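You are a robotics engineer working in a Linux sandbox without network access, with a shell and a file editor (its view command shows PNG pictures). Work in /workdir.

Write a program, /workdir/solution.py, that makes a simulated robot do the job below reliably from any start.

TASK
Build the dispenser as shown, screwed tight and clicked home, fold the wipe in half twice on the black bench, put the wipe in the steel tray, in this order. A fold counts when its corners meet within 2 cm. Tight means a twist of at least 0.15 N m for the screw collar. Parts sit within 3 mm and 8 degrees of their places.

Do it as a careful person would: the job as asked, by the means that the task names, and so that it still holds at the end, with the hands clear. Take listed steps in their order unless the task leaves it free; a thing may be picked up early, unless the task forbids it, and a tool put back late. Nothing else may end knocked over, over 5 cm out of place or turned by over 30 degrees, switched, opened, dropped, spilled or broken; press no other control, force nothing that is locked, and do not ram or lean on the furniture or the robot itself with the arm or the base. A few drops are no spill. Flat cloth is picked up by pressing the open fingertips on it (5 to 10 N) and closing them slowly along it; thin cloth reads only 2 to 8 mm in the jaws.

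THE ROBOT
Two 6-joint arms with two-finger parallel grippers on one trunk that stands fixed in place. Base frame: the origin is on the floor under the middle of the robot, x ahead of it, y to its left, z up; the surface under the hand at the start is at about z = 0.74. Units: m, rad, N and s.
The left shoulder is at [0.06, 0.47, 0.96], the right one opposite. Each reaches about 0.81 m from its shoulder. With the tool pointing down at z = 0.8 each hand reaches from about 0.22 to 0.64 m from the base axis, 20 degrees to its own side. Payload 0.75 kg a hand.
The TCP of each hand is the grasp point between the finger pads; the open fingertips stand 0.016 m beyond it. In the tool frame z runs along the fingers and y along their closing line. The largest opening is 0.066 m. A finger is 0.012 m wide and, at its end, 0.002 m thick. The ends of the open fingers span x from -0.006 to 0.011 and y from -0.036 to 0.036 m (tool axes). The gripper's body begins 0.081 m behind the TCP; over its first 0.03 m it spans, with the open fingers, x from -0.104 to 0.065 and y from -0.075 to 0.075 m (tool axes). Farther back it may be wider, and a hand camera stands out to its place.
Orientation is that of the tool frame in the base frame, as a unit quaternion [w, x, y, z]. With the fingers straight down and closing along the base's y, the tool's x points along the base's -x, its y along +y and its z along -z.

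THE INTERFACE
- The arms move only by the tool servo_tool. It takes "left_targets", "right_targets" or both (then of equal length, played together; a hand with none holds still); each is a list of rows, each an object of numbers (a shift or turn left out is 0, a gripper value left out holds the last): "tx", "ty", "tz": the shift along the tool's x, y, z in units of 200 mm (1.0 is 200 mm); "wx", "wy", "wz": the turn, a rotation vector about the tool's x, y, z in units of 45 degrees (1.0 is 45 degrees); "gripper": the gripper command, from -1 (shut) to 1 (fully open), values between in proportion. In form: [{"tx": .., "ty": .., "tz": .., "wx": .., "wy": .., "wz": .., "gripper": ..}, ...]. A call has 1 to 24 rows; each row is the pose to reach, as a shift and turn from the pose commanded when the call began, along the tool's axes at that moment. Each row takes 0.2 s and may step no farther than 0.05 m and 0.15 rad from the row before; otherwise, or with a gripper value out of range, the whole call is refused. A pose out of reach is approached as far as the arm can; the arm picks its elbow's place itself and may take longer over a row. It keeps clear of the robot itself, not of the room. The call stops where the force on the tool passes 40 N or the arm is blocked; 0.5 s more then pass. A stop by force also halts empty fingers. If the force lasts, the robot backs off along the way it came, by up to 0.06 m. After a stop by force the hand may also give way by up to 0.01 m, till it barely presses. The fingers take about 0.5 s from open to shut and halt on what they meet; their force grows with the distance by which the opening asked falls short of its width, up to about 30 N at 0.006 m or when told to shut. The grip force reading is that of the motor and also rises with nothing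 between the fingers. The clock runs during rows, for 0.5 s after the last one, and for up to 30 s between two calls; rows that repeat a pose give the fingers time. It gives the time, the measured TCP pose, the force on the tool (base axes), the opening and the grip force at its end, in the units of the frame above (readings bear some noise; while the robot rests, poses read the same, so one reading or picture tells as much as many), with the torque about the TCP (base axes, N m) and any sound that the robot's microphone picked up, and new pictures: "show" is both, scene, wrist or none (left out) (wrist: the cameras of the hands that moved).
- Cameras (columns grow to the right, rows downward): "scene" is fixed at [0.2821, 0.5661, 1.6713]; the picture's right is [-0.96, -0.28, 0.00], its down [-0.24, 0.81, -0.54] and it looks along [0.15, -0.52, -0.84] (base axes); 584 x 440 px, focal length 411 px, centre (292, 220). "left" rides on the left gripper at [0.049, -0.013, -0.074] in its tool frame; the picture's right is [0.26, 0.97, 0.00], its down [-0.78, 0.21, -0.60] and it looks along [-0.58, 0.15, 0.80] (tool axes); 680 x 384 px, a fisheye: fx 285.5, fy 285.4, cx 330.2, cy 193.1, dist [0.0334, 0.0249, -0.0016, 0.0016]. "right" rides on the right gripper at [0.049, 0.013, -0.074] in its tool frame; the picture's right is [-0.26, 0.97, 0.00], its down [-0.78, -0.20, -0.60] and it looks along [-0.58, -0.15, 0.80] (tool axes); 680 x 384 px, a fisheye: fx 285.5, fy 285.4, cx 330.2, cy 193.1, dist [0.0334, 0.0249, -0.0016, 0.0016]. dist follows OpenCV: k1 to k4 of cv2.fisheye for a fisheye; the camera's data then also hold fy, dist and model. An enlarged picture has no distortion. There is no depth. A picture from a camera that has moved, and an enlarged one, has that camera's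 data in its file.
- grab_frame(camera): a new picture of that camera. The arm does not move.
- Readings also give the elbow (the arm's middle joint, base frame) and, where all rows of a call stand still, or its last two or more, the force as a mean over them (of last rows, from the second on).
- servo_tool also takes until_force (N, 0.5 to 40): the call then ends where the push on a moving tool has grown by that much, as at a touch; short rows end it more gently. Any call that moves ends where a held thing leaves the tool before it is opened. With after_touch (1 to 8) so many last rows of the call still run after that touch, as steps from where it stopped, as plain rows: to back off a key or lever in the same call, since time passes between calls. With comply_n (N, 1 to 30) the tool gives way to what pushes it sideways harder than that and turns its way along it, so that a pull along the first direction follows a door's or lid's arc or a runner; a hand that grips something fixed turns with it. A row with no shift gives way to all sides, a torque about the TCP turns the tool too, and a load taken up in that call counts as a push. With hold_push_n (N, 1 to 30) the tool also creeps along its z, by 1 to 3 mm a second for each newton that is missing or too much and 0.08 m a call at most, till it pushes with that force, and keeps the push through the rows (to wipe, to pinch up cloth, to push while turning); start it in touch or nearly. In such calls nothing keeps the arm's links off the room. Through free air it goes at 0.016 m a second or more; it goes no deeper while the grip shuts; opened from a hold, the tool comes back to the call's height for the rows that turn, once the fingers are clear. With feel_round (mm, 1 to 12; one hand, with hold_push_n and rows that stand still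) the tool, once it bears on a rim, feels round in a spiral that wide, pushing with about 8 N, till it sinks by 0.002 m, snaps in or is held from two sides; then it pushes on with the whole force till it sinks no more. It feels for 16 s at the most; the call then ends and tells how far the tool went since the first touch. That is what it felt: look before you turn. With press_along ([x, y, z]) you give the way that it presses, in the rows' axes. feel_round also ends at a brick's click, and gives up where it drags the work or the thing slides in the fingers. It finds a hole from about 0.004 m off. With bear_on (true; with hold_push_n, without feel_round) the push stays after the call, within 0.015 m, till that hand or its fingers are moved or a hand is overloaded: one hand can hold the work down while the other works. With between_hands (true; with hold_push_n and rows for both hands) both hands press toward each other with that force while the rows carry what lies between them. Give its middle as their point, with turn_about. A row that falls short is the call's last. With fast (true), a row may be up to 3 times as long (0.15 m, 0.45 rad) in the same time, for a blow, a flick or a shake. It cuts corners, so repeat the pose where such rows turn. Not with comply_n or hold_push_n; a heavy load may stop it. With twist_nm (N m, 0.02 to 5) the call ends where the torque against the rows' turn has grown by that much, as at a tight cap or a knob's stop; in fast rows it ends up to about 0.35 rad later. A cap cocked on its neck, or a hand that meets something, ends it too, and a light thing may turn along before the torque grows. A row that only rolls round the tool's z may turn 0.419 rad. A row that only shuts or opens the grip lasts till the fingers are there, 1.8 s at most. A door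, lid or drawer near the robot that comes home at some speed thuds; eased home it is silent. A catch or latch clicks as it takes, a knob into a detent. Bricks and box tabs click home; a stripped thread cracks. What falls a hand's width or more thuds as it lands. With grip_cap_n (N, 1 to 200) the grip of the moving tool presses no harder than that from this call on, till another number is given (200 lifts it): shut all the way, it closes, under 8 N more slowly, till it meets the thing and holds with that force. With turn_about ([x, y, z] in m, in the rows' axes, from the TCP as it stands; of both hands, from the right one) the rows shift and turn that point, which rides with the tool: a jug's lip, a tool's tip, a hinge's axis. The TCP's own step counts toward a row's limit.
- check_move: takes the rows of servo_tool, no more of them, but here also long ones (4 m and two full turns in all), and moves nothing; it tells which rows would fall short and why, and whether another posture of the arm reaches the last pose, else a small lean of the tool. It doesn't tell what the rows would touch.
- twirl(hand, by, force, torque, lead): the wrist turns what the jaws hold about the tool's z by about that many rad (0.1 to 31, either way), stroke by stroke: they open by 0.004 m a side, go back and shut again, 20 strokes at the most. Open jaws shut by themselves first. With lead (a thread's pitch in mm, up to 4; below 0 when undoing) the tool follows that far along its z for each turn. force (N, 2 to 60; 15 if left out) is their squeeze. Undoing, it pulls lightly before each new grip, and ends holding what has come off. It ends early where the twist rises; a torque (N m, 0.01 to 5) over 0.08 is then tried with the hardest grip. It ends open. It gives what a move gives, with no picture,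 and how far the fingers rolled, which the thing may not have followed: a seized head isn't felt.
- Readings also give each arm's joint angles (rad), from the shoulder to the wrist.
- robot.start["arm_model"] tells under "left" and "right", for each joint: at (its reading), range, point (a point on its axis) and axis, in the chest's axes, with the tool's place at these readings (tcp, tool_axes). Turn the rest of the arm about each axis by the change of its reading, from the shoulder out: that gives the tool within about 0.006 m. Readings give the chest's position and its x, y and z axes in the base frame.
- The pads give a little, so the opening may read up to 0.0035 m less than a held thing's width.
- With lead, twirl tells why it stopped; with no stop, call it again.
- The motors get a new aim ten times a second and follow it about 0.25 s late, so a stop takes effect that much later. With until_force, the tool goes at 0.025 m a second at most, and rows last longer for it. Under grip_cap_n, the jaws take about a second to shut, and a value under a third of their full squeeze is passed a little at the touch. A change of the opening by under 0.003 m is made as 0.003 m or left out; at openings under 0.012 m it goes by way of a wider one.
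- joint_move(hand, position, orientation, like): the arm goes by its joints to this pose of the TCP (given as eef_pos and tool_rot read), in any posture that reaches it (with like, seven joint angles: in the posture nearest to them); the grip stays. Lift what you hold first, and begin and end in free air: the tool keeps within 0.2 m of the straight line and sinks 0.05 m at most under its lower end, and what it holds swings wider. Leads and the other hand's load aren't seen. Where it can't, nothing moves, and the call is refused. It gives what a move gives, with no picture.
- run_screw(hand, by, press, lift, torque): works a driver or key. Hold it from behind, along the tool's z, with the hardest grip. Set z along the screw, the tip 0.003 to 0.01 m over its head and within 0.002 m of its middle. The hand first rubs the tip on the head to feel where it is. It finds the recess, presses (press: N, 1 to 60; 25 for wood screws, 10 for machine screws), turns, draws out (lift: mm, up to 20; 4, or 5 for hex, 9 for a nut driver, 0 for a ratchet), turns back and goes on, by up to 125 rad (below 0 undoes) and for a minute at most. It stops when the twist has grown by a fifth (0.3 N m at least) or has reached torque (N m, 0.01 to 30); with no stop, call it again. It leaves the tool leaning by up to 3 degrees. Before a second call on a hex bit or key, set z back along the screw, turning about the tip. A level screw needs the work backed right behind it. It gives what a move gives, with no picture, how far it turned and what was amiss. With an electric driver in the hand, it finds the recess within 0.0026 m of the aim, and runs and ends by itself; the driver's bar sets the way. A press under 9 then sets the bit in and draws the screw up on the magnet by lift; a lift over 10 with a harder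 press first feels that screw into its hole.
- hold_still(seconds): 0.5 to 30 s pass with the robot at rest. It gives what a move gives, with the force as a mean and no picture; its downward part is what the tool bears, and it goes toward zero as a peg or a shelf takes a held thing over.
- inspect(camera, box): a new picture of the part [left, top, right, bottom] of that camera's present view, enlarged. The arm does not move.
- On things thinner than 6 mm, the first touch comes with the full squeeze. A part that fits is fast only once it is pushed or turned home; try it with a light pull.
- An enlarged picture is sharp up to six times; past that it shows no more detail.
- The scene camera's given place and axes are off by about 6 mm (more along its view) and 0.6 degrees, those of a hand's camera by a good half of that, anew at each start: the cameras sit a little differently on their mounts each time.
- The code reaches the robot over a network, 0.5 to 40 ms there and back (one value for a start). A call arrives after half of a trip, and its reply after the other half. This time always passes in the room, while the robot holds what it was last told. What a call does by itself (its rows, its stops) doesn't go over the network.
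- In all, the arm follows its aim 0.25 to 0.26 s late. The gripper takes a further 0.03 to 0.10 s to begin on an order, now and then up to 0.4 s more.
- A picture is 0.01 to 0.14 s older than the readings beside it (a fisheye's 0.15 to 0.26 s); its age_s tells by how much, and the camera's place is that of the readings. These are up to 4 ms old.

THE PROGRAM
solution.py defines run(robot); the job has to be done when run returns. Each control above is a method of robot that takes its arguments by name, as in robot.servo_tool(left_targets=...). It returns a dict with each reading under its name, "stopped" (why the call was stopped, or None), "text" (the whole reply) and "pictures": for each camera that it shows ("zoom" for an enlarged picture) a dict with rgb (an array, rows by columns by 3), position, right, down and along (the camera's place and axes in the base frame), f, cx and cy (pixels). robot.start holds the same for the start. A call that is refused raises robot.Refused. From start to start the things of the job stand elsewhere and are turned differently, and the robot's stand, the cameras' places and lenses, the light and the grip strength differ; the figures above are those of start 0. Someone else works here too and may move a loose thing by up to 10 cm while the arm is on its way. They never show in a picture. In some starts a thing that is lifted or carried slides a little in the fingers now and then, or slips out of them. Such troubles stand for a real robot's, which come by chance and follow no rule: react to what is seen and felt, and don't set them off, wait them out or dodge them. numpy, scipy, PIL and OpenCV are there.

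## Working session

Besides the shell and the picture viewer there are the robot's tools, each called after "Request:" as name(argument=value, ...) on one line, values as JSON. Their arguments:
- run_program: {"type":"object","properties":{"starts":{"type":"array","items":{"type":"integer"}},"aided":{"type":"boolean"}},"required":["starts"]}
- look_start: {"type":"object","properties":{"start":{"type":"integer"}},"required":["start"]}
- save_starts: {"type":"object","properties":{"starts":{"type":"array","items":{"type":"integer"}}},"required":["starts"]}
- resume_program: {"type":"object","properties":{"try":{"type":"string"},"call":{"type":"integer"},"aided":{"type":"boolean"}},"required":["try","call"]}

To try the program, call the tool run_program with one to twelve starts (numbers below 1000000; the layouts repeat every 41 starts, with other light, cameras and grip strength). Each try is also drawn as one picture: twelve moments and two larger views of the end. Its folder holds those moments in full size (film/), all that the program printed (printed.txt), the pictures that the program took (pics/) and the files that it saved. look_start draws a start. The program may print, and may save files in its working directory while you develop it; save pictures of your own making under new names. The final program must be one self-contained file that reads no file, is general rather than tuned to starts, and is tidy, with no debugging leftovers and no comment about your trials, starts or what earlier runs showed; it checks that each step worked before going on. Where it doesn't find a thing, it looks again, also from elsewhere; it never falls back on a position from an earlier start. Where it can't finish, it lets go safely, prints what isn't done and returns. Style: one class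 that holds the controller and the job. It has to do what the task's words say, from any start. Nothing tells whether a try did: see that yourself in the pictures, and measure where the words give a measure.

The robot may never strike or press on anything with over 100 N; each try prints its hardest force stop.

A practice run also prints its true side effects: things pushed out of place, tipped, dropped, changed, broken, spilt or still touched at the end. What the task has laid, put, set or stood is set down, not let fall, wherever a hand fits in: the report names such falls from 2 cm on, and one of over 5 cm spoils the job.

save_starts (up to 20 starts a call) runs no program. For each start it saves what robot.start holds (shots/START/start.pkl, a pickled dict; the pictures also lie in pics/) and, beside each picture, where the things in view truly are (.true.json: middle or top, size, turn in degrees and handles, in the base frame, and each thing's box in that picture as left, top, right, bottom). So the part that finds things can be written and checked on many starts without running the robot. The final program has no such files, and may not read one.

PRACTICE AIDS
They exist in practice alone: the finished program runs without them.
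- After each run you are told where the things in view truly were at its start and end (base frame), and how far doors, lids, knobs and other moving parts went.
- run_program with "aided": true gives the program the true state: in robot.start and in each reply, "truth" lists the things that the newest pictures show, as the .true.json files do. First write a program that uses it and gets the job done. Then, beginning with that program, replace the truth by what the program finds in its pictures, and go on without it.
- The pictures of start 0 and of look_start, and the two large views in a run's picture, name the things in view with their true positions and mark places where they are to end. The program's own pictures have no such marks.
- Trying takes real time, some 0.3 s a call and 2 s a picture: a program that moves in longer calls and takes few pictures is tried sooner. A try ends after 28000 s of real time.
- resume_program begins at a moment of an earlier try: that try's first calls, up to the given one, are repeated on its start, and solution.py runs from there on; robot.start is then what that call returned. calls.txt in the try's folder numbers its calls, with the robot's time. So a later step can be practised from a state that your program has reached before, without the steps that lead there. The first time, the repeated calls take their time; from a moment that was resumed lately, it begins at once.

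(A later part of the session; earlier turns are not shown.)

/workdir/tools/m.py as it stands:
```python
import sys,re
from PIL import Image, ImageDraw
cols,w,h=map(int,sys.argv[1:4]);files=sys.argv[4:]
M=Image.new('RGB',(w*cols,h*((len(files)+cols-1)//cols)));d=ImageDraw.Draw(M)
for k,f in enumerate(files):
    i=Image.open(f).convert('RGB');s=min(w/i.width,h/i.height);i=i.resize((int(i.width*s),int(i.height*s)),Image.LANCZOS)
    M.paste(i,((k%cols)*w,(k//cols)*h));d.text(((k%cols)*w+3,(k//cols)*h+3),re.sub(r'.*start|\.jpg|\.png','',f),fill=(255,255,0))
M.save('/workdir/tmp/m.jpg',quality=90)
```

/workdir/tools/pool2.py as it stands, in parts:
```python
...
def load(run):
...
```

```bash
cd /workdir; cat src/40_survey.py
```

```text
    # ------------------------------------------------------------------ finding things

    def chart(self, view, origin, cell, counts, height):
        """The picture laid onto a level grid (rows along x), and how well each cell is seen; counts divide by 4."""
        coarse = np.moveaxis(np.mgrid[:counts[0] // 4, :counts[1] // 4], 0, 2) * 4 + 1.5
        points = np.dstack([origin + coarse * cell, np.full(coarse.shape[:2], height)])
        seen = self.in_sight(view, points.reshape(-1, 3)).reshape(points.shape[:2])
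        weight = seen * np.clip(3 * unit(view.pose[:3, 3] - points)[..., 2] - 1.2, 0, 1)
        table = cv2.resize(np.dstack([self.project(view, points), seen, weight]).astype(np.float32), None, fx=4, fy=4)
        image = cv2.remap(view.rgb, table[..., :2].copy(), None, cv2.INTER_LINEAR, borderMode=cv2.BORDER_REPLICATE)
        return image, table[..., 3] * (table[..., 2] > 0.7)

    def slopes(self, views, form, origin, cell, counts, height):
        """Mean over the views of the direction in which the shape's colour, or the brightness, falls off."""
        total, weights = 0, 0.4 * (len(views) > 1) + 1e-3
        width = form.blur / cell
        for view in views:
            image, weight = self.chart(view, origin, cell, counts, height)
            field = self.tint(image, form.hue) if form.hue else 0.6 * np.log(image.mean(2) + 20)
            seen = (weight > 0).astype(np.float32)
            field = cv2.GaussianBlur(field * seen, (0, 0), width) / (cv2.GaussianBlur(seen, (0, 0), width) + 1e-6)
            slope = -np.dstack(np.gradient(field)) * width * 2.5
            total += slope * (weight / (norm(slope) + 0.15))[..., None]
            weights += weight[..., None]
        return (total / weights).astype(np.float32)

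    def candidates(self, form, views, centre, reach, yaws=None, count=1):
        """The likeliest resting poses of a shape within reach (along x and y) of a centre, each with its score."""
        cell = max(0.0015, form.blur / 1.3)
        counts = 4 * np.ceil((np.broadcast_to(reach, 2) + 1.3 * form.size) / (2 * cell)).astype(int)
        origin = np.asarray(centre)[:2] - (counts - 1) * cell / 2
        if yaws is None:
            yaws = np.arange(0, 2 * np.pi / form.sides, 3 * cell / form.size) if form.sides else [0.0]
        fields = {height: self.slopes(views, form, origin, cell, counts, BENCH + height)
                  for height in {loop[0, 2] for loop, _ in form.marks}}
        half = int(max(norm(loop[:, :2]).max() for loop, _ in form.marks) / cell) + 2
        samples = [(*resample(loop, cell / 2), sign) for loop, sign in form.marks]
        scores = []
        for yaw in yaws:
            kernels = {height: np.zeros((2 * half + 1, 2 * half + 1, 2), np.float32) for height in fields}
            for (loop, _), (points, tangents, sign) in zip(form.marks, samples):
                R = turn(Z * yaw)[:2]
                cells = np.round(points @ R.T / cell).astype(int) + half
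                np.add.at(kernels[loop[0, 2]], tuple(cells.T), sign * np.cross(tangents, Z) @ R.T)
            scores.append(sum(cv2.filter2D(fields[height][..., i], -1, kernel[..., i], borderType=cv2.BORDER_CONSTANT)
                              for height, kernel in kernels.items() for i in (0, 1)))
        best = np.max(scores, axis=0) / sum(len(points) for points, _, _ in samples)
        peaks = np.argwhere(best == ndimage.maximum_filter(best, half))
        peaks = peaks[np.all(np.abs(peaks - (counts - 1) / 2) * cell <= reach, axis=1)]
        found = []
        for i, k in sorted(peaks, key=lambda peak: -best[tuple(peak)])[:count]:
            yaw = yaws[np.argmax([score[i, k] for score in scores])]
            found.append(Record(score=best[i, k], pose=pose([*origin + [i * cell, k * cell], BENCH], turn(Z * yaw)) @ form.rest))
        return found

    # ------------------------------------------------------------------ calibration

    def set_place(self, name, T, form=None, spread=(1, 1, 0.0003, 0.002, 0.002, 1)):
        """Take a thing to stand at a new place, known so well beforehand."""
        self.places[name] = Record(form=form or FORMS[name], pose=T, guess=T, spread=np.array(spread, float))
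        return self.places[name]

    def others(self, *names):
        """Shapes and poses of the things that may hide the named ones."""
        return [(place.form, place.pose) for name, place in self.places.items() if name not in names + ('wipe',)]

    def note_sighting(self, view, place, T, firmness, pull=np.zeros(6)):
        """Keep the pose at which a view shows a thing, and how firmly it shows that, in the camera's frame."""
        axes = np.kron(np.eye(2), view.pose[:3, :3])
        loosen = np.linalg.inv(np.eye(6) + firmness * np.square([0.0004] * 3 + [0.01] * 3))
        self.sightings.append(Record(arm=view.arm, q=view.q, place=place, pose=inverse(view.pose) @ T,
                                     firmness=axes.T @ loosen @ firmness @ axes, pull=axes.T @ loosen @ pull))

    def note_bearing(self, view, place, T):
        ray = unit(apply(T, place.form.middle) - view.pose[:3, 3])
        self.note_sighting(view, place, T, np.pad(np.eye(3) - np.outer(ray, ray), (0, 3)) / place.form.blur ** 2)

    def calibrate(self, leniencies=(4, 3)):
        """Adjust the arms' errors and the things' places till all sightings agree as well as they can."""
        places = list({id(sighting.place): sighting.place for sighting in self.sightings}.values())
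        n = len(ARM_ERRORS)
        slots = {id(arm): np.arange(n) + n * i for i, arm in enumerate(self.arms)}
        slots.update({id(place): np.arange(6) + 2 * n + 6 * i for i, place in enumerate(places)})
        for leniency in leniencies:
            prior = 1 / np.concatenate([ARM_ERRORS] * 2 + [place.spread for place in places]) ** 2
            matrix = np.diag(prior)
            vector = -prior * np.concatenate([arm.errors for arm in self.arms]
                                             + [offset(place.guess, place.pose, place.form.middle) for place in places])
            cameras = {}
            for sighting in self.sightings:
                arm, place = sighting.arm, sighting.place
                if id(sighting.q) not in cameras:
                    camera = self.camera(arm, sighting.q)
                    nudged = [self.camera(arm, sighting.q, arm.errors + nudge) for nudge in 1e-4 * np.eye(n)]
                    cameras[id(sighting.q)] = camera, 1e4 * np.array([offset(camera, T) for T in nudged])
                camera, sway = cameras[id(sighting.q)]
                lever = apply(place.pose, place.form.middle) - camera[:3, 3]
                moved = np.c_[sway[:, :3] + np.cross(sway[:, 3:], lever), sway[:, 3:]]
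                effect = np.kron(np.eye(2), camera[:3, :3].T) @ np.c_[-moved.T, np.eye(6)]
                miss = offset(sighting.pose, inverse(camera) @ place.pose, place.form.middle)
                sighting.misfit = np.sqrt(abs(miss @ sighting.firmness @ miss))
                weight = 1 / (1 + (sighting.misfit / leniency) ** 2)
                index = np.r_[slots[id(arm)], slots[id(place)]]
                matrix[np.ix_(index, index)] += weight * effect.T @ sighting.firmness @ effect
                vector[index] += weight * effect.T @ (sighting.pull - sighting.firmness @ miss)
            step = np.linalg.solve(matrix, vector)
            for arm in self.arms:
                arm.errors += step[slots[id(arm)]]
            for place in places:
                shift, rotation = step[slots[id(place)]].reshape(2, 3)
                place.pose = shifted(turned(place.pose, rotation, apply(place.pose, place.form.middle)), shift)

    def recalibrate(self, views, leniencies):
        self.calibrate(leniencies)
        for view in views:
            view.pose = self.camera(view.arm, view.q)

    def rough_calibration(self, views):
        """Calibrate on what stands out in single pictures: the coloured parts and the wipe's corners."""
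        for name in ('bottle', 'collar', 'sleeve', 'cover'):
            hits = [(view, hit) for view in views if view.arm is self.left
                    for hit in self.candidates(FORMS[name], [view], *PARTS_AREA) if hit.score > 0.5]
            groups = [[(view, hit) for view, hit in hits if norm((hit.pose - one.pose)[:3, 3]) < 0.06] for _, one in hits]
            group = max(groups, key=lambda members: sum(hit.score for _, hit in members), default=[])
            if len(group) > 1:
                place = self.set_place(name, pose(group[0][1].pose[:3, 3]))
                for view, hit in group:
                    self.note_bearing(view, place, pose(hit.pose[:3, 3]))
        wipe = self.candidates(FORMS['wipe'], [view for view in views if view.arm is self.right], *WIPE_AREA)[0]
        for i in range(4):
            guess = wipe.pose @ turned(pose((-0.152, -0.152, 0)), Z * i * np.pi / 2, np.zeros(3))
            place = self.set_place(f'corner {i}', guess, FORMS['corner'])
            for view in views:
                for hit in self.candidates(place.form, [view], guess[:3, 3], 0.05, azimuth(guess[:, 0]) + np.arange(-2, 3) * 0.12):
                    if hit.score > 0.45:
                        self.note_bearing(view, place, hit.pose)
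        self.recalibrate(views, (30, 10, 4, 2, 2))

    def locate(self, name, views, area):
        """Find a thing at rest in the area; tells whether the views bear it out."""
        form = FORMS[name]
        spread = (0.01, 0.01, 0.002, 0.03, 0.03, 0.1) if name == 'pump' else (0.01, 0.01, 0.0003, 0.002, 0.002, 0.1)
        others = self.others(name)
        best = Record(merit=0.75, pose=None)
        for hit in self.candidates(form, views, *area, count=4):
            middle = apply(hit.pose, form.middle)
            if 2 * hit.score + 0.9 > best.merit and not any(depth_in(other, T, middle) > -0.004 for other, T in others):
                fit = self.fit(views, form, hit.pose, spread, others=others)
                merit = 2 * hit.score + fit.support * fit.count / (fit.count + 60)
                if merit > best.merit:
                    best = Record(merit=merit, guess=hit.pose, pose=fit.pose)
        if best.pose is not None:
            self.set_place(name, best.guess, spread=(1, 1, *spread[2:5], 1)).pose = best.pose
        self.note('locate', name, best.merit, best.pose is not None and best.pose[:3, 3])  # dev
        return best.pose is not None

    def fine_calibration(self, views):
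        """Calibrate on the edges of all that has been located."""
        self.sightings = []
        for view in views:
            for name, place in self.places.items():
                if name not in ('leaflet', 'tray') and self.in_sight(view, apply(place.pose, [place.form.middle]))[0]:
                    fit = self.fit([view], place.form, place.pose, [0.003] * 3 + [0.01] * 3, others=self.others(name))
                    if fit.support > 0.55 and fit.count > 30:
                        self.note_sighting(view, place, fit.pose, 0.1 * fit.firmness, 0.1 * fit.pull)
        self.recalibrate(views, (8, 4, 3))

    def tour(self, arm, stations):
        """Pictures from a number of stations over the bench."""
        views = []
        for *position, yaw, lean, toward in stations:
            self.travel(arm, pose(position, downward(yaw, lean, toward)), OPENING)
            views.append(self.look(arm))
        return views

    def survey(self):
        """Calibrate both arms and find everything on the bench."""
        left, right = self.arms
        self.park(right)
        near = self.tour(left, STATIONS['left'])
        self.park(left)
        far = self.tour(right, STATIONS['right'])
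        self.park(right)
        self.interpret(near, far)

    def interpret(self, near, far):
        self.rough_calibration(near + far)
        self.locate('leaflet', near + far, LEAFLET_AREA)
        for group in (('bottle', 'collar', 'sleeve', 'cover'), ('stand', 'nest', 'dish', 'pump')):
            for name in group:
                self.places.pop(name, None)
                self.locate(name, near, PARTS_AREA)
            self.fine_calibration(near + far)
        self.locate('tray', far, TRAY_AREA)
        self.ground = faces(np.array([place.pose[:2, 3] for name, place in self.places.items() if name in (*STEPS, 'nest', 'stand')]))

    def park(self, arm):
        self.travel(arm, pose((0.35, arm.shoulder[1], 0.98), downward(0)), OPENING)
```

```bash
cd /workdir; sed -n 1,140p src/20_arm.py; cat tools/dry.py | head -70
```

```text
    # ------------------------------------------------------------------ kinematics

    def describe_arm(self, name):
        """Geometry, friction estimate and calibration of one arm."""
        start = self.robot.start
        model = start['arm_model'][name]
        used = [0, 1, 3, 4, 5, 6]
        at = np.array(model['at'])[used]
        axes = np.array(model['axis'])[used]
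        _, shoulder, elbow, _, wrist, _ = np.array(model['point'])[used]
        upper, fore, hand = elbow - shoulder, wrist - elbow, np.array(model['tcp']) - wrist
        arm = Record(
            name=name, shoulder=shoulder + start['chest position'], lengths=norm([upper, fore, hand]),
            crook=np.arctan2(upper[:2] @ unit((wrist - shoulder)[:2]), upper[2]) - at[1],
            signs=np.sign([axes[0, 2], 1, 1, axes[3] @ fore, 1, axes[5] @ hand]),
            limits=np.array(model['range'])[used],
            sag=np.array([0, -0.009, -0.004, 0, 0, 0]),                     # middle of each joint's dead band
            play=np.array([0.0065, 0.012, 0.009, 0.003, 0.0025, 0.0055]),   # half of its width
            unsure=False,                                                   # the robot has changed its own aim
            errors=np.zeros(len(ARM_ERRORS)), held=None, rested=True,
            balance=self.white_balance(start['pictures'][name]['rgb']))
        self.note_readings(arm, start)
        arm.command = arm.q + arm.sag
        arm.mount = inverse(self.forward(arm, arm.q)) @ self.given_pose(start['pictures'][name])
        arm.lens = self.make_view(arm, start['pictures'][name])
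        return arm

    @staticmethod
    def forward(arm, q):
        """Tool pose at these joint angles."""
        upper, fore, hand = arm.lengths
        a, b = q[1] + arm.crook, q[1] + q[2]
        waist = turn(Z * q[0])
        R = waist @ turn(Y * b) @ turn(Z * q[3]) @ turn(Y * q[4]) @ turn(Z * q[5])
        wrist = waist @ [upper * np.sin(a) + fore * np.sin(b), 0, upper * np.cos(a) + fore * np.cos(b)]
        return pose(arm.shoulder + wrist + hand * R[:, 2], R)

    @staticmethod
    def backward(arm, T):
        """Joint angles (elbow up, wrist bent down) for tool poses; the arm is stretched if they are too far."""
        upper, fore, hand = arm.lengths
        wrist = T[..., :3, 3] - hand * T[..., :3, 2] - arm.shoulder
        reach = np.minimum(norm(wrist), upper + fore - 1e-6)
        waist, zenith = azimuth(wrist), np.arctan2(norm(wrist[..., :2]), wrist[..., 2])
        a = zenith - np.arccos((upper ** 2 + reach ** 2 - fore ** 2) / (2 * upper * reach))
        b = zenith + np.arccos((fore ** 2 + reach ** 2 - upper ** 2) / (2 * fore * reach))
        c, s = np.cos(waist), np.sin(waist)
        axes = [[c * np.cos(b), s * np.cos(b), -np.sin(b)], [-s, c, 0 * b], [c * np.sin(b), s * np.sin(b), np.cos(b)]]
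        W = np.einsum('ij...,...jk->ik...', axes, T[..., :3, :3])
        return np.array([waist, a - arm.crook, b - a + arm.crook, np.arctan2(W[1, 2], W[0, 2]),
                         np.arccos(np.clip(W[2, 2], -1, 1)), np.arctan2(W[2, 1], -W[2, 0])]).T

    def tool(self, arm, q=None, errors=None):
        """Where the tool truly is at these (or the present) joint readings."""
        q = arm.q if q is None else q
        errors = arm.errors if errors is None else errors
        return shifted(self.forward(arm, q + errors[:6]), errors[6:9])

    def joints(self, arm, T):
        """The joint readings at which the tool truly has this pose."""
        return self.backward(arm, shifted(T, -arm.errors[6:9])) - arm.errors[:6]

    def strain(self, arm, T):
        """How awkward poses are for the arm: 0 is easy, 1 or more is not to be used."""
        q = self.joints(arm, T)
        bend = q[..., 2] - arm.crook
        room = np.minimum(q - arm.limits[:, 0], arm.limits[:, 1] - q)[..., [0, 1, 3, 4, 5]].min(-1)
        return np.max([(0.85 - bend) / 0.4, (bend - 2.2) / 0.35, (0.7 - q[..., 4]) / 0.52, (0.4 - room) / 0.33], 0, initial=0)

    # ------------------------------------------------------------------ motion

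    def note_readings(self, arm, reply):
        w, x, y, z = reply[arm.name + '_tool_rot']
        arm.q = self.backward(arm, pose(reply[arm.name + '_eef_pos'], Rotation.from_quat([x, y, z, w]).as_matrix()))
        arm.posture = list(reply[arm.name + '_joint angles'])
        arm.width = reply[arm.name + '_grip_width']
        arm.force = np.array(reply.get(arm.name + '_mean force', reply[arm.name + '_contact_force']))
        arm.torque = np.array(reply[arm.name + '_ft_torque'])

    def call(self, control, **arguments):
        """Use one of the robot's controls and note what it reads afterwards."""
        reply = getattr(self.robot, control)(**arguments)
        self.sounds += str(reply.get('heard') or '')
        for arm in self.arms:
            self.note_readings(arm, reply)
        return reply

    def drive(self, moves, free=True, relax=False, steady=False, **options):
        """Play joint paths of equal length, given as (arm, joint rows, openings or None).

        Each joint is aimed past its target by its dead band; with steady, the way of the whole path counts for
        that. In free air what is left over teaches the band. With relax the aim ends in the middle of the band,
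        where the joint doesn't creep.
        """
        plans, pushes = [], []
        for arm, path, openings in moves:
            way = np.vstack([arm.q, path])
            index, span = np.arange(1, len(way)), len(way) if steady else 2
            ahead = way[np.minimum(index + span, len(path))] - way[np.maximum(index - span - 1, 0)]
            push = np.clip(ahead / 0.0015, -1, 1) ** 3
            aims = way[1:] + arm.sag + arm.play * push
            plans.append((arm, np.vstack([aims, aims[-1], way[-1] + arm.sag]) if relax else aims, openings))
            pushes.append(push[-1])
        reply = self.play(plans, **options)
        for (arm, path, _), push in zip(moves, pushes):
            if free and not arm.unsure:
                miss = np.clip(path[-1] - arm.q, -0.015, 0.015) * (np.abs(push) > 0.9)
                arm.sag += miss * [0.4, 0.4, 0.4, 0.3, 0.2, 0.3]
                arm.play = np.clip(arm.play + 0.08 * miss * push, 0.001, 0.02)
        return reply

    def play(self, plans, **options):
        """Send the motors these aims, given as (arm, joint rows, openings or None); steps that are too long are split."""
        arms, aims, done = [arm for arm, _, _ in plans], np.stack([aims for _, aims, _ in plans], axis=1), 0
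        while done < len(aims):
            origins, rows = [inverse(self.forward(arm, arm.command)) for arm in arms], np.zeros((len(arms), 6))
            targets = {arm.name + '_targets': [] for arm in arms}
            for _ in range(24):
                commands, before = np.array([arm.command for arm in arms]), rows
                for share in 0.5 ** np.arange(12):
                    between = commands + share * (aims[done] - commands)
                    rows = np.array([offset(pose(), origin @ self.forward(arm, q)) for arm, origin, q in zip(arms, origins, between)])
                    if np.all(norm((rows - before).reshape(-1, 2, 3)) < (0.0495, 0.148)):
                        break
                for (arm, _, openings), arm.command, row in zip(plans, between, rows / np.repeat([0.2, np.pi / 4], 3)):
                    grip = {} if openings is None else {'gripper': self.grip_value(np.take(openings, done, mode='clip'))}
                    targets[arm.name + '_targets'].append(dict(zip(ROW_KEYS, row.tolist()), **grip))
                done += share == 1
                if done == len(aims):
                    break
            reply = self.call('servo_tool', **targets, **options)
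            for arm in arms:
                arm.rested = False
                if reply['stopped'] or 'out of reach' in reply['text']:
                    arm.command, arm.unsure = arm.q + arm.sag, True
            if reply['stopped']:
                break
        for arm in arms:
            self.check_grip(arm, reply)
        return reply
"""Run solution.py against a crude stand-in robot, to catch coding slips."""
import sys,os,pickle,runpy,numpy as np,copy,shutil
from scipy.spatial.transform import Rotation as R
class Robot:
    class Refused(Exception):pass
    def __init__(s,n):
        s.start=pickle.load(open(f'/workdir/shots/{n}/start.pkl','rb'));s.st={k:v for k,v in s.start.items() if k!='pictures'}
        import json,glob
        t=json.load(open(glob.glob(f'/workdir/shots/{n}/pics/*scene*.true.json')[0]));s.truth=s.start['truth']=t if isinstance(t,list) else t.get('things',t.get('truth'))
        s.T={a:s.pose(s.st[a+'_eef_pos'],s.st[a+'_tool_rot']) for a in('left','right')};s.T0=copy.deepcopy(s.T)
    def pose(s,p,q):
        T=np.eye(4);T[:3,3]=p;T[:3,:3]=R.from_quat([*q[1:],q[0]]).as_matrix();return T
    def reply(s,**more):
        for a,T in s.T.items():
            q=R.from_matrix(T[:3,:3]).as_quat();s.st[a+'_eef_pos']=T[:3,3].tolist();s.st[a+'_tool_rot']=[q[3],*q[:3]]
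        return dict(s.st,stopped=None,text='',truth=s.truth,**more)
    def servo_tool(s,left_targets=None,right_targets=None,**o):
        if left_targets and right_targets:assert len(left_targets)==len(right_targets)
        for a,rows in(('left',left_targets),('right',right_targets)):
            if not rows:continue
            assert len(rows)<=24;last=np.eye(4)
            for r in rows:
                S=np.eye(4);S[:3,3]=[r.get(k,0)*.2 for k in('tx','ty','tz')];S[:3,:3]=R.from_rotvec([r.get(k,0)*np.pi/4 for k in('wx','wy','wz')]).as_matrix()
                D=np.linalg.inv(last)@S;last=S
                if max(np.linalg.norm(D[:3,3])/.05,R.from_matrix(D[:3,:3]).magnitude()/.15)>(3 if o.get('fast') else 1):raise s.Refused('long row')
                if 'gripper' in r:s.st[a+'_grip_width']=max(0.002,(r['gripper']+1)*.033)
            s.T[a]=s.T[a]@last
        s.st['clock']+=0.5+0.2*len(left_targets or right_targets)
        return s.reply()
    def hold_still(s,seconds):s.st['clock']+=seconds;return s.reply()
    def joint_move(s,hand,position,orientation,like):s.T[hand]=s.pose(position,orientation);return s.reply()
    def pic(s,c):
        p=dict(s.start['pictures'][c])
        if c in s.T:
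            D=s.T[c]@np.linalg.inv(s.T0[c]);p['position']=D[:3,:3]@p['position']+D[:3,3]
            for k in('right','down','along'):p[k]=D[:3,:3]@p[k]
        return p
    def grab_frame(s,camera):return s.reply(pictures={camera:s.pic(camera)})
    def inspect(s,camera,box):return s.reply(pictures={'zoom':s.pic(camera)})
if __name__=='__main__':
    d='/workdir/tmp/dry/'+sys.argv[1];shutil.rmtree(d,ignore_errors=True);os.makedirs(d);os.chdir(d)
    g={};exec(compile(open('/workdir/solution.py').read(),'/workdir/solution.py','exec'),g);J=g['DispenserJob'];old=J.find_wipe
    def find_wipe(j,*a,**k):
        w=j.outlines[0].copy()
        try:old(j,*a,**k)
        except g['Unfinished']:pass
        j.outlines=[w];return w
    J.find_wipe=find_wipe;oc=J.find_corner;ot=J.find_tray
    def find_corner(j,*a,**k):oc(j,*a,**k);return np.zeros(3)
    def find_tray(j):
        t=j.places['tray']
        try:ot(j)
        except g['Mishap']:pass
        j.places['tray']=t;j.map_room()
    J.find_corner=find_corner;J.find_tray=find_tray
    g['run'](Robot(int(sys.argv[1])))
```

```bash
cd /workdir; ls -d runs/035_*; d=$(ls -d runs/035_* | head -1); ls $d | tr '\n' ' '; grep -n -A8 "SECOND_FOLD = " $d/solution.py | cut -c1-220; grep -E "TIPS|WIPE|PLAN" $d/log.txt | cut -c1-200 | sed -n 10,40p
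```

```text
runs/035_start0
runs/035_start10
runs/035_start15
runs/035_start16
runs/035_start18
runs/035_start2
runs/035_start3
runs/035_start4
runs/035_start5
runs/035_start7
runs/035_start8
runs/035_start9
calls.txt film film.png log.txt pics printed.txt solution.py t00.pkl t00_corner.jpg t01.pkl t01_corner.jpg t02.pkl t02_corner.jpg t03.pkl t03_corner.jpg t04_down.jpg t05_laid.jpg t06.pkl t06_wipe.jpg t07_fold1.jpg t08.pkl t08_corner.jpg t09.pkl t09_corner.jpg t10_leg.jpg t11_leg.jpg t12.pkl t12_corner.jpg t13.pkl t13_corner.jpg t14_leg.jpg t15_down.jpg t16_laid.jpg t17_laid.jpg t18_smoothC.jpg t19_smoothM.jpg t20.pkl t20_peer.jpg 279:SECOND_FOLD = Record(
280-    gap=0.053, opening=OPENING, bite=0.014, slide=0.012, lean=0.5, slack=0.024, drift=0.006, steer=0.8, exit=(-0.02, -0.02, 0.04),
281-    legs=[([(0.215, 0.021, 0.115, 0, 1, 2)], 0.02, 0),
282-          ([(0.19, 0.021, 0.095, 0, 1, 2), (0.14, 0.02, 0.09, 0, 1.4, 2)], 0.02, 0.06),
283-          ([(0.08, 0.019, 0.064, 0, 2.2, 2), (0.044, 0.018, 0.04, 0, 3, 2), (0.017, 0.018, 0.015, 0, 3, 2)], 0.012, 0)])
284-TRAY_LAYING = Record(
285-    gap=np.inf, opening=OPENING, bite=0.012, slide=0.01, lean=0, slack=0.024, drift=0, exit=(0, 0, 0.05),
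286-    legs=[([(0.19, 0.19, 0.045, 0, 0, 1)], 0.014, 0),
287-          ([(0.11, 0.11, 0.045, 0, 0, 1), (0.05, 0.05, 0.03, 0, 0, 1), (0.015, 0.015, 0.014, 0, 0, 2)], 0.014, 0)])
69 142s TIPS set ((333 -49 7) (408 -125 6)) WIDTH 65.9 65.5
70 146s TIPS shut ((337 -51 6) (411 -115 6)) WIDTH 4.0 2.2
72 151s TIPS leg ((272 -120 107) (348 -186 114)) WIDTH 3.6 2.2
73 151s WIPE leg ((422 43 2) (260 -120 109) (263 -117 119) (422 45 1)) 0.8670 0.3800 {} #10
74 155s TIPS leg ((318 -73 86) (396 -138 91)) WIDTH 3.6 2.2
75 155s WIPE leg ((422 44 2) (307 -77 78) (302 -77 88) (423 45 1)) 0.8390 0.2900 {} #11
81 167s TIPS leg ((428 22 17) (490 -33 23)) WIDTH 2.2 2.2
82 167s WIPE leg ((431 60 5) (430 24 29) (431 27 32) (431 58 1)) 0.7830 0.2400 {} #14
89 177s TIPS down ((428 22 17) (492 -36 22)) WIDTH 2.2 2.2
90 177s WIPE down ((431 60 4) (430 24 29) (431 27 32) (431 58 1)) 0.7820 0.2400 {} #15
93 183s TIPS laid ((427 51 53) (540 -67 42)) WIDTH 24.1 24.1
94 183s WIPE laid ((442 50 3) (433 43 21) (433 46 24) (443 47 1)) 0.7700 0.2700 #16
95 183s WIPE laid ((442 50 3) (433 43 21) (433 46 24) (443 47 1)) 0.7700 0.2700 {} #17
109 214s WIPE smoothC ((437 44 2) (432 47 5) (433 48 7) (437 41 1)) 0.7690 0.2700 {} #18
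120 238s WIPE smoothM ((445 37 2) (440 40 5) (440 41 7) (446 33 1)) 0.7600 0.2800 {} #19
```

```bash
cd /workdir; cat tmp/reg.py; cat tmp/fin.py; grep -n "def wipe_corners" -A8 src/*.py; sed -n 140,230p src/20_arm.py
```

```text
import sys;sys.path.insert(0,'tools')
from pool2 import *
rows=[];ids=[]
for run in sys.argv[1:]:
  for R in load(run):
    r=R[2]
    if 'smooth' not in r['st'] or not r['seen'] or R['id'] in('037/53','038/8'):continue
    d='runs/%s_start%s/'%tuple(R['id'].split('/'));src=open(d+'solution.py').read()
    ga,gb=map(float,re.search(r'else \(([\d.]+) \* miss @ along, ([\d.]+) \* miss @ across',src).groups())
    L=open(d+'log.txt').read().split('PLAN 2')[-1].split('\n')
    l=[list(map(int,m)) for m in re.findall(r'bend (\d+) (\d+) yaw (-?\d+) (-?\d+) (-?\d+)',[l for l in L if 'stances lay' in l][0])]
    s=r['seen'][-1];m=s['miss'];t=np.mean(s['truth'],0);tip=r['at'][0][0];S=r['st']['smooth'][0]
    tp=tip[:2]+[ga*m[0]-0.18*gb*m[1],0.97*gb*m[1]]
    e=(S[2]+S[3]-S[1])/2
    rows.append([*(tp-e[:2]),*t[:2],max(0,l[2][0]-70),l[2][0]-70,tip[2]-19,r['w'][0][0]-2.3,l[5][0]-45,*(m-t[:2]),e[2]]);ids.append(R['id'])
A=np.array(rows)
for k,sets in((0,[[2],[2,3],[2,3,4],[2,3,5],[2,3,4,6],[2,3,4,7],[2,3,4,8]]),(1,[[3],[3,2],[3,5],[3,7]])):
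  for c in sets:
    M=np.c_[np.ones(len(A)),A[:,c]];b=np.linalg.lstsq(M,A[:,k],rcond=None)[0];res=A[:,k]-M@b;sd=np.sqrt((res**2).sum()/(len(A)-len(b)))
    print('xy'[k],c,np.round(b,2).tolist(),'se',np.round(sd*np.sqrt(np.diag(np.linalg.inv(M.T@M))),2).tolist(),'sd %.1f'%sd)
    if c in([2,3,4],[3]):print(' '.join('%s:%d'%(i[4:],x) for i,x in zip(ids,res)))
print(A.mean(0),A.std(0))
import sys;sys.path.insert(0,'tools')
from pool2 import *
for run in sys.argv[1:]:
  for R in load(run):
    def f(S):
        P=np.vstack([[0,0,0],S[1:]]);D=P[:,None]-P
        return ' '.join('(%3d %3d %2d)'%tuple(p) for p in S[1:])+' max %2d/%2d'%(np.linalg.norm(D,axis=2).max(),np.linalg.norm(D[...,:2],axis=2).max())
    a=R[2]['st'].get('found') or R[2]['st'].get('smooth');b=R[3]['st'].get('laid')
    print('%-7s'%R['id'],f(a[-1]) if a else '-','| tray',f(b[-1]) if b else '-', b[-1][0] if b else '')
src/50_plan.py:69:    def wipe_corners(self):
src/50_plan.py-70-        return np.array([[*self.places[f'corner {i}'].pose[:2, 3], BENCH] for i in range(4)])
src/50_plan.py-71-
src/50_plan.py-72-    def over_wipe(self, T):
src/50_plan.py-73-        return cv2.pointPolygonTest(self.wipe_corners()[:, :2].astype(np.float32), T[:2, 3].tolist(), True) > -0.02
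src/50_plan.py-74-
src/50_plan.py-75-    def off_bench(self, T, opening):
src/50_plan.py-76-        """The pose, raised if the fingertips would come too near the bench or could catch the wipe."""
src/50_plan.py-77-        tips = apply(T, block((-1, 9), (-500 * opening - 2, 500 * opening + 2), (16,)))
        return reply

    @staticmethod
    def grip_value(opening):
        return float(np.clip(2 * opening / OPENING - 1, -1, 1))

    def anchor(self, arm):
        """In free air, give the motors an aim that is known again."""
        if arm.unsure:
            aim = arm.q + arm.sag
            T = self.forward(arm, aim)
            x, y, z, w = Rotation.from_matrix(T[:3, :3]).as_quat().tolist()
            self.call('joint_move', hand=arm.name, position=T[:3, 3].tolist(), orientation=[w, x, y, z], like=arm.posture)
            self.note('anchor', aim - arm.sag - arm.q)  # dev
            arm.command, arm.unsure, arm.rested = aim, False, False

    def line(self, arm, goal, start=None, speed=0.034, rows=None):
        """Joint rows along the straight line to a pose, easing off at the end; speed is the longest step."""
        start = self.tool(arm) if start is None else start
        first, last = self.joints(arm, start), self.joints(arm, goal)

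        def between(s):
            return pose(start[:3, 3] + s * (goal - start)[:3, 3], self.tool(arm, first + s * (last - first))[:3, :3])

        shares = np.linspace(0, 1, 13)
        poses = [between(s) for s in shares]
        effort = np.cumsum([0] + [max(norm((b - a)[:3, 3]) / speed, angle_between(a, b) / 0.105, 1e-6)
                                  for a, b in zip(poses, poses[1:])])
        steps = self.eased(rows or effort[-1]) * effort[-1]
        return np.array([self.joints(arm, between(s)) for s in np.interp(steps, effort, shares)])

    @staticmethod
    def eased(length):
        """Fractions of a way that is so many full steps long, with short first and last steps."""
        steps = np.r_[0.6, np.ones(max(0, int(np.ceil(length - 1.4)))), 0.6, 0.2]
        return np.cumsum(steps) / steps.sum()

    def move(self, arm, goal, opening=None, speed=0.034, **options):
        return self.drive([(arm, self.line(arm, goal, speed=speed), opening)], **options)

    def nudge(self, arm, point, shift):
        """Shift a point of the tool a little by three joints alone; friction keeps the others just where they are."""
        here, joints = self.tool(arm), np.eye(6)[[1, 3, 4]]
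        effect = np.array([offset(here, self.tool(arm, arm.q + 1e-3 * joint), point)[:3] for joint in joints]) * 1e3
        change = np.linalg.solve(effect @ effect.T + 4e-4 * np.eye(3), effect @ shift) @ joints
        shares = np.linspace(0, 1, int(norm(shift) / 0.003) + 2)[1:]
        return self.drive([(arm, arm.q + np.outer(shares, change), None)], free=False, relax=True, steady=True)

    @staticmethod
    def slant(arm, point):
        """The way that a point goes, for each unit of depth, when the shoulder alone lowers it."""
        lever = point - arm.shoulder
        return heading(azimuth(lever)) * lever[2] / norm(lever[:2]) - Z

    def settle(self, arm, goal, point, tolerance):
        """Bring a point of the tool, which is near its place, right there."""
        slant = self.slant(arm, apply(goal, point))
        for _ in range(7):
            miss = offset(self.tool(arm), goal, point)[:3]
            aside = miss + slant * miss[2]
            self.note('settle', aside[:2], miss[2] * 1000)  # dev
            if norm(aside) < tolerance and abs(miss[2]) < 0.0018:
                break
            if norm(aside) < 0.0035:
                self.nudge(arm, point, miss if abs(miss[2]) > 0.0012 else aside)
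            else:
                self.move(arm, goal, speed=0.015, relax=True)

    def jaws(self, arm, opening, **options):
        """Open or shut the jaws where the hand stands."""
        rows = [{'gripper': self.grip_value(opening)}] * 2
        return self.call('servo_tool', **{arm.name + '_targets': rows}, **options)

    def loading(self, arm, point, force=0.0, twist=0.0):
        """How far to aim each joint ahead for a point of the tool to bear straight down and to twist clockwise."""
        here = self.tool(arm)
        effect = np.array([offset(here, self.tool(arm, arm.q - nudge), point) for nudge in 1e-4 * np.eye(6)]) * 1e4
        return (force * effect[:, 2] + twist * effect[:, 5]) / STIFFNESS

    def press(self, arm, point, force, twist=0.0):
        """Load what the tool touches or holds."""
        shares = np.r_[np.linspace(0, 1, int(force / 3) + 2)[1:], 1]
        path = arm.q + np.outer(shares, self.loading(arm, point, force, twist))
        return self.drive([(arm, path, None)], free=False, steady=True)

    def ease(self, arm):
        """Let the arm stand without pushing."""
        return self.drive([(arm, [arm.q], None)], free=False)
```

```bash
cd /workdir; python tmp/fin.py 037 038 039; python - <<'E'
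import pickle,glob
d=pickle.load(open('runs/035_start0/t12.pkl','rb'));print(d.keys())
E
ls runs/035_start0/pics | head -60 | tr '\n' ' '; cat runs/035_start0/pics/$(ls runs/035_start0/pics | grep zoom.json | head -1)
```

```text
037/41  (  1  -3  0) (  2   9 14) ( 10  -7  9) max 18/17 | tray ( -1  -2  1) (  9  12 13) ( 14  -7  7) max 20/19 [-22.  23.   2.]
037/42  - | tray - 
037/44  (  6  -7  5) ( 18 -33 11) ( 30 -41  1) max 50/50 | tray - 
037/46  (  1  -6  2) ( 12 -19  4) ( 14 -17  5) max 22/22 | tray (  1  -1  1) ( 15  -4  5) ( 21  -3  6) max 22/21 [ 15. -16.   1.]
037/49  ( -2 -10  0) ( -8  -2 10) ( -8  -9  9) max 15/12 | tray ( -4  -5  1) ( -5   5 16) (  5  -4  7) max 18/13 [36. 25.  1.]
037/50  ( -1 -14  2) ( -6  -7 11) ( -2  -7 10) max 14/14 | tray ( -2  -7  6) ( -1   4 10) ( 10   3 10) max 16/15 [16.  7.  2.]
037/52  ( 10 -10  2) (-16   3 14) (  1  11 14) max 31/29 | tray (  5  -4  1) (-10  16 12) ( 15  15 13) max 27/25 [-12.  11.   1.]
037/53  ( 41  -6  2) (-14 -31 13) (103  97 18) max 173/173 | tray ( 49 -10  3) ( -9 -30 15) (  5  -9 12) max 62/61 [ 4. 22.  1.]
037/55  ( -6  -4  0) (-19 -11 14) (-23  -5 11) max 26/23 | tray ( -6   0  1) (-21 -10 11) (-22 -10 13) max 27/24 [23. 24.  0.]
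037/57  (  2 -23  8) (-11 -16 14) (  8   1 18) max 26/25 | tray ( 11 -19 12) ( -1 -10 17) ( 12   6 14) max 25/25 [5. 3. 2.]
037/58  (  9 -17  5) (  4 -14  4) (  7 -10 12) max 19/19 | tray (  7 -14  9) (  5  -6  6) ( 18  -9  8) max 21/20 [-8. 35.  3.]
037/60  (  1  -7  0) (-15 -11  6) (-12  -6 13) max 19/18 | tray (  1  -4  0) ( -9  -9 14) (  0  -3 17) max 18/12 [12.  9.  1.]
038/2   (  2  -7  4) ( 16   0 14) ( 22  -6  4) max 23/22 | tray (  5  -6  4) ( 26   6 15) ( 35  -8  3) max 36/35 [-30.  24.   3.]
038/4   (  2  -2  7) (  4   0 14) (  8   2 19) max 20/ 8 | tray ( -2   5  6) (  4   8 13) (  9   9 16) max 20/12 [ 9. -7.  2.]
038/5   (  0  -7  0) ( -1  -3  9) (  4 -10  6) max 12/10 | tray ( -2  -3  1) (  3  14 12) ( 16   1  5) max 20/18 [8. 0. 1.]
038/7   (  1   0  2) (  9  -5  5) ( 10 -12  7) max 17/15 | tray (  0   4  2) ( 13   7  5) ( 15   1  8) max 17/15 [ 14. -19.   2.]
038/8   ( -2  36  2) ( 30   2 16) ( 30  11 20) max 48/46 | tray (  2  40  3) ( 36  10 19) ( 37  19 23) max 48/45 [-18.  -5.   1.]
038/9   (-23 -15  6) (-16 -28 10) (-14 -33  8) max 36/35 | tray (  0  12  3) (  9  -1 10) ( 15  -5  6) max 22/22 [-18.  30.   2.]
038/10  ( -1  -5  2) (  6 -15  2) (  9 -11  5) max 16/16 | tray ( -2   0  4) (  6  -4  7) ( 16  -3 10) max 19/18 [-5.  1.  1.]
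038/12  (  8   6  1) (  6  15 27) ( 26  14 16) max 33/29 | tray ( 12   9  1) ( 12  22 29) ( 33  20 20) max 43/38 [-8.  3.  1.]
038/14  (-19  21  9) ( 13  15  2) ( -1  13  3) max 33/32 | tray (-19  25 11) ( 16  24  3) (  4  22  5) max 35/35 [ 13. -16.   1.]
038/15  (  0  -9  2) ( 11   0 12) ( 13   2 13) max 20/17 | tray ( -2  -3  1) ( 13  17 12) ( 16  16 12) max 28/26 [  5. -15.   1.]
038/18  (  4  -2 11) (  6  -8 13) (  5 -17 11) max 20/17 | tray (  1   4 11) (  7   0 14) ( 12 -12  8) max 19/19 [1. 9. 1.]
038/47  (  8   8  1) (-16  15  2) ( 12  -2  5) max 32/32 | tray ( 14   7  1) ( -9  19  4) ( 13   2  8) max 28/27 [-2. 17.  1.]
039/83  ( -7 -13  0) (-18  -7 10) (-12   1  6) max 21/19 | tray ( -5 -12  1) (-16  -6 12) (-12   1  8) max 20/17 [18. -3.  1.]
039/84  ( -1  -1  2) (  3  -5  7) (  5  -7  7) max 11/ 8 | tray (  0   1  3) (  8   3  5) ( 11   1  7) max 13/11 [1. 1. 3.]
039/86  (  3  -5  2) (  8  -1 17) ( 12   3 16) max 20/12 | tray (  0   0  7) (  4   6 19) (  9  10 20) max 24/13 [28.  8.  1.]
039/88  (  2  -1  9) (  8  -8 13) (  5 -12 16) max 20/13 | tray (  0  10  7) ( 10  14 12) (  8   6 16) max 20/17 [ 0. -7.  1.]
039/90  ( 12   1  1) ( -7   0  7) ( -1   7  9) max 19/19 | tray ( -5   1  4) ( -4   8 10) (  2  17  9) max 19/17 [-3.  6.  1.]
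039/91  (  3  -4  1) (  4  10 10) (  5   9  9) max 16/14 | tray (  2   0  2) (  9  13  9) ( 12  11  8) max 18/16 [-19.  19.   2.]
039/93  (  1 -10  1) ( -7  -7 12) ( -1  -9 12) max 15/10 | tray (  4  -5  2) (  0   1 12) (  8   1 12) max 14/ 8 [13.  0.  1.]
039/94  ( -3   3  0) (  0  -5 12) (  4 -27  7) max 31/30 | tray ( -4   6  3) (  4   6 13) ( 13 -14  9) max 26/26 [ 13. -12.   1.]
039/95  ( 16  -4  1) (-22  -2  0) (  4 -12  7) max 38/38 | tray ( 15 -10  1) (-10 -44  7) (  8 -24  0) max 45/45 [-8. 90.  1.]
039/96  ( -4  -9  6) (-32  -4 13) (-28   1 14) max 34/32 | tray ( -4  -6  5) (-32  -8 10) (-28  -4 10) max 34/32 [24. 10.  1.]
039/97  (  5 -12 11) (-16   0  0) (-10  -7  8) max 26/24 | tray (  6  -9 14) (-15   8  2) ( -6   1  9) max 29/27 [11. 22.  2.]
039/99  - | tray - 
dict_keys(['views', 'centre', 'reach', 'cell', 'corner', 'own', 'phase', 'tools', 'widths', 'balance'])
000_left.json 000_left.png 000_right.json 000_right.png 000_scene.json 000_scene.png 009_left.json 009_left.png 025_right.json 025_right.png 038_left.json 038_left.png 040_right.json 040_right.png 051_zoom.json 051_zoom.png 056_zoom.json 056_zoom.png 063_right.json 063_right.png 066_right.json 066_right.png 070_right.json 070_right.png 071_zoom.json 071_zoom.png 075_left.json 075_left.png 082_right.json 082_right.png 090_zoom.json 090_zoom.png 093_zoom.json 093_zoom.png 095_left.json 095_left.png 097_right.json 097_right.png 101_zoom.json 101_zoom.png 110_zoom.json 110_zoom.png 114_zoom.json 114_zoom.png 115_zoom.json 115_zoom.png 132_zoom.json 132_zoom.png 145_zoom.json 145_zoom.png 149_zoom.json 149_zoom.png {"position": [0.2821, 0.5661, 1.6713], "right": [-0.9585, -0.285, 0.0], "down": [-0.2395, 0.8056, -0.5419], "along": [0.1544, -0.5194, -0.8404], "f": 1419.0, "cx": 328.2, "cy": 227.2, "age_s":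 0.123}
```

```bash
cd /workdir; for d in runs/035_start*; do echo $d $(grep "WIPE smoothC" $d/log.txt | cut -d' ' -f5-16); done; grep -n "def smooth" -A32 runs/035_start0/solution.py | cut -c1-180; grep -h walk runs/039_start8[346]/log.txt | cut -c1-150
```

```text
runs/035_start0 ((437 44 2) (432 47 5) (433 48 7) (437 41 1))
runs/035_start10 ((422 60 1) (421 64 3) (426 65 7) (424 58 1))
runs/035_start15 ((428 8 2) (433 4 13) (426 10 8) (427 13 1))
runs/035_start16 ((379 116 7) (342 134 11) (340 70 38) (384 112 1))
runs/035_start18 ((426 60 2) (416 53 9) (413 55 10) (427 62 1))
runs/035_start2 ((482 84 11) (443 109 11) (448 105 10) (462 113 1))
runs/035_start3 ((415 60 2) (415 66 3) (405 65 11) (418 57 1))
runs/035_start4 ((435 123 1) (439 122 7) (433 129 18) (434 118 1))
runs/035_start5 ((448 79 5) (456 55 5) (429 82 7) (445 75 1))
runs/035_start7 ((415 22 5) (408 21 10) (413 15 11) (416 24 1))
runs/035_start8 ((480 37 10) (462 69 9) (457 79 6) (474 61 1))
runs/035_start9 ((415 82 1) (423 81 14) (414 79 5) (425 81 1))
1892:    def smooth(self, corner):
1893-        """Walk the fingertips from the crease to a corner: the rear one pins the wipe while the other strokes ahead."""
1894-        stance, ahead = self.plan_smoothing(corner), -corner[:3, 0]
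1895-        arm, openings = stance.arm, np.linspace(0.013, 0.063, 10)
1896-        start = self.tiptoe(stance.point, stance.yaw, stance.lean)
1897-        self.note('smooth', arm.name, stance.cost, stance.lean)  # dev
1898-        self.make_way(arm, corner)
1899-        self.travel(arm, shifted(start, Z * 0.04), openings[0])
1900-        self.touch_down(arm, shifted(start, Z * 0.003))
1901-        rear = stance.point - ahead * openings[0] / 2
1902-        for step in range(3):
1903-            way = 1 - 2 * (step % 2)
1904-            pin = rear + ahead * (step // 2 * np.ptp(openings) + step % 2 * openings[-1])
1905-            pin[2] = BENCH + offset(start, self.tool(arm), TIP)[2] - abs(self.tool(arm)[2, 1]) * arm.width / 2 - 0.001
1906-            widths = np.pad(openings[::way], 1, 'edge')
1907-            path = [self.joints(arm, turned(shifted(start, pin - stance.point + ahead * way * width / 2), np.cross(ahead, Z) * way * 0.08, pin))
1908-                    for width in widths]
1909-            self.drive([(arm, path + self.loading(arm, TIP, 3), widths)], free=False)
1910-            T = self.tool(arm)  # dev
1911-            self.note('walk', step, *sorted([apply(inverse(corner) @ T, TIP + Y * s * arm.width / 2) for s in (1, -1)], key=lambda p: -p[0]), arm.force)  # dev
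1912-        self.rise(arm, 0.04)
1913-
1914-    def peering(self, corner, arms):
1915-        """The best stance for looking at a corner from outside, where the edges of its layers show."""
1916-        options, inward = [], self.bisector(corner)
1917-        for arm in arms:
1918-            way = azimuth(corner[:3, 3] - arm.shoulder)
1919-            for skew in (-0.5, 0, 0.5):
1920-                costs = 4 * norm(LEANS - 0.3 * heading(inward)) ** 2 + 2 * skew ** 2
1921-                options.append(self.stance(arm, corner, np.inf, [(-0.015, -0.015, 0.035)], way + wrap(inward + skew - way), LEANS, costs, OPENING))
1922-        return min(options, key=lambda option: option.cost)
1923-
1924-    def make_way(self, arm, corner):
483 821s walk 0 [108.9  19.1   4.9] [46.3 19.1  9.6] [-3.4  2.2  2.8]
484 824s walk 1 [59.6 20.9  6.2] [46.7 21.   5. ] [-8.6  8.7  7.2]
485 827s walk 2 [56.8 19.4  5.3] [-6.3 19.4 10.3] [-9.4  8.7  4.4]
845 1223s walk 0 [112.5  20.5   5.7] [51.8 20.8 10.4] [  5.8 -10.8  -0.3]
846 1226s walk 1 [60.9 21.3  6.9] [48.3 21.3  5.8] [-5.6  5.4  5.7]
847 1229s walk 2 [60.  21.6  5.9] [-2.5 22.  10.9] [ 0.1 -2.4  1.7]
582 911s walk 0 [108.9  21.8   4.8] [46.4 21.8  9.8] [ 0.1 -2.   1.8]
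583 914s walk 1 [60.1 21.5  6. ] [47.2 21.6  4.9] [-6.4  5.2  5.6]
584 917s walk 2 [58.3 21.2  4.7] [-4.2 21.5 10. ] [-6.8  7.7  3.7]
```

```bash
cd /workdir; python tools/m.py 4 400 300 $(for s in 83 84 86 88 90 91 93 94 95 96 97; do ls runs/039_start$s/t*_smooth.jpg | head -1; done)
```

```text
(no output)
```

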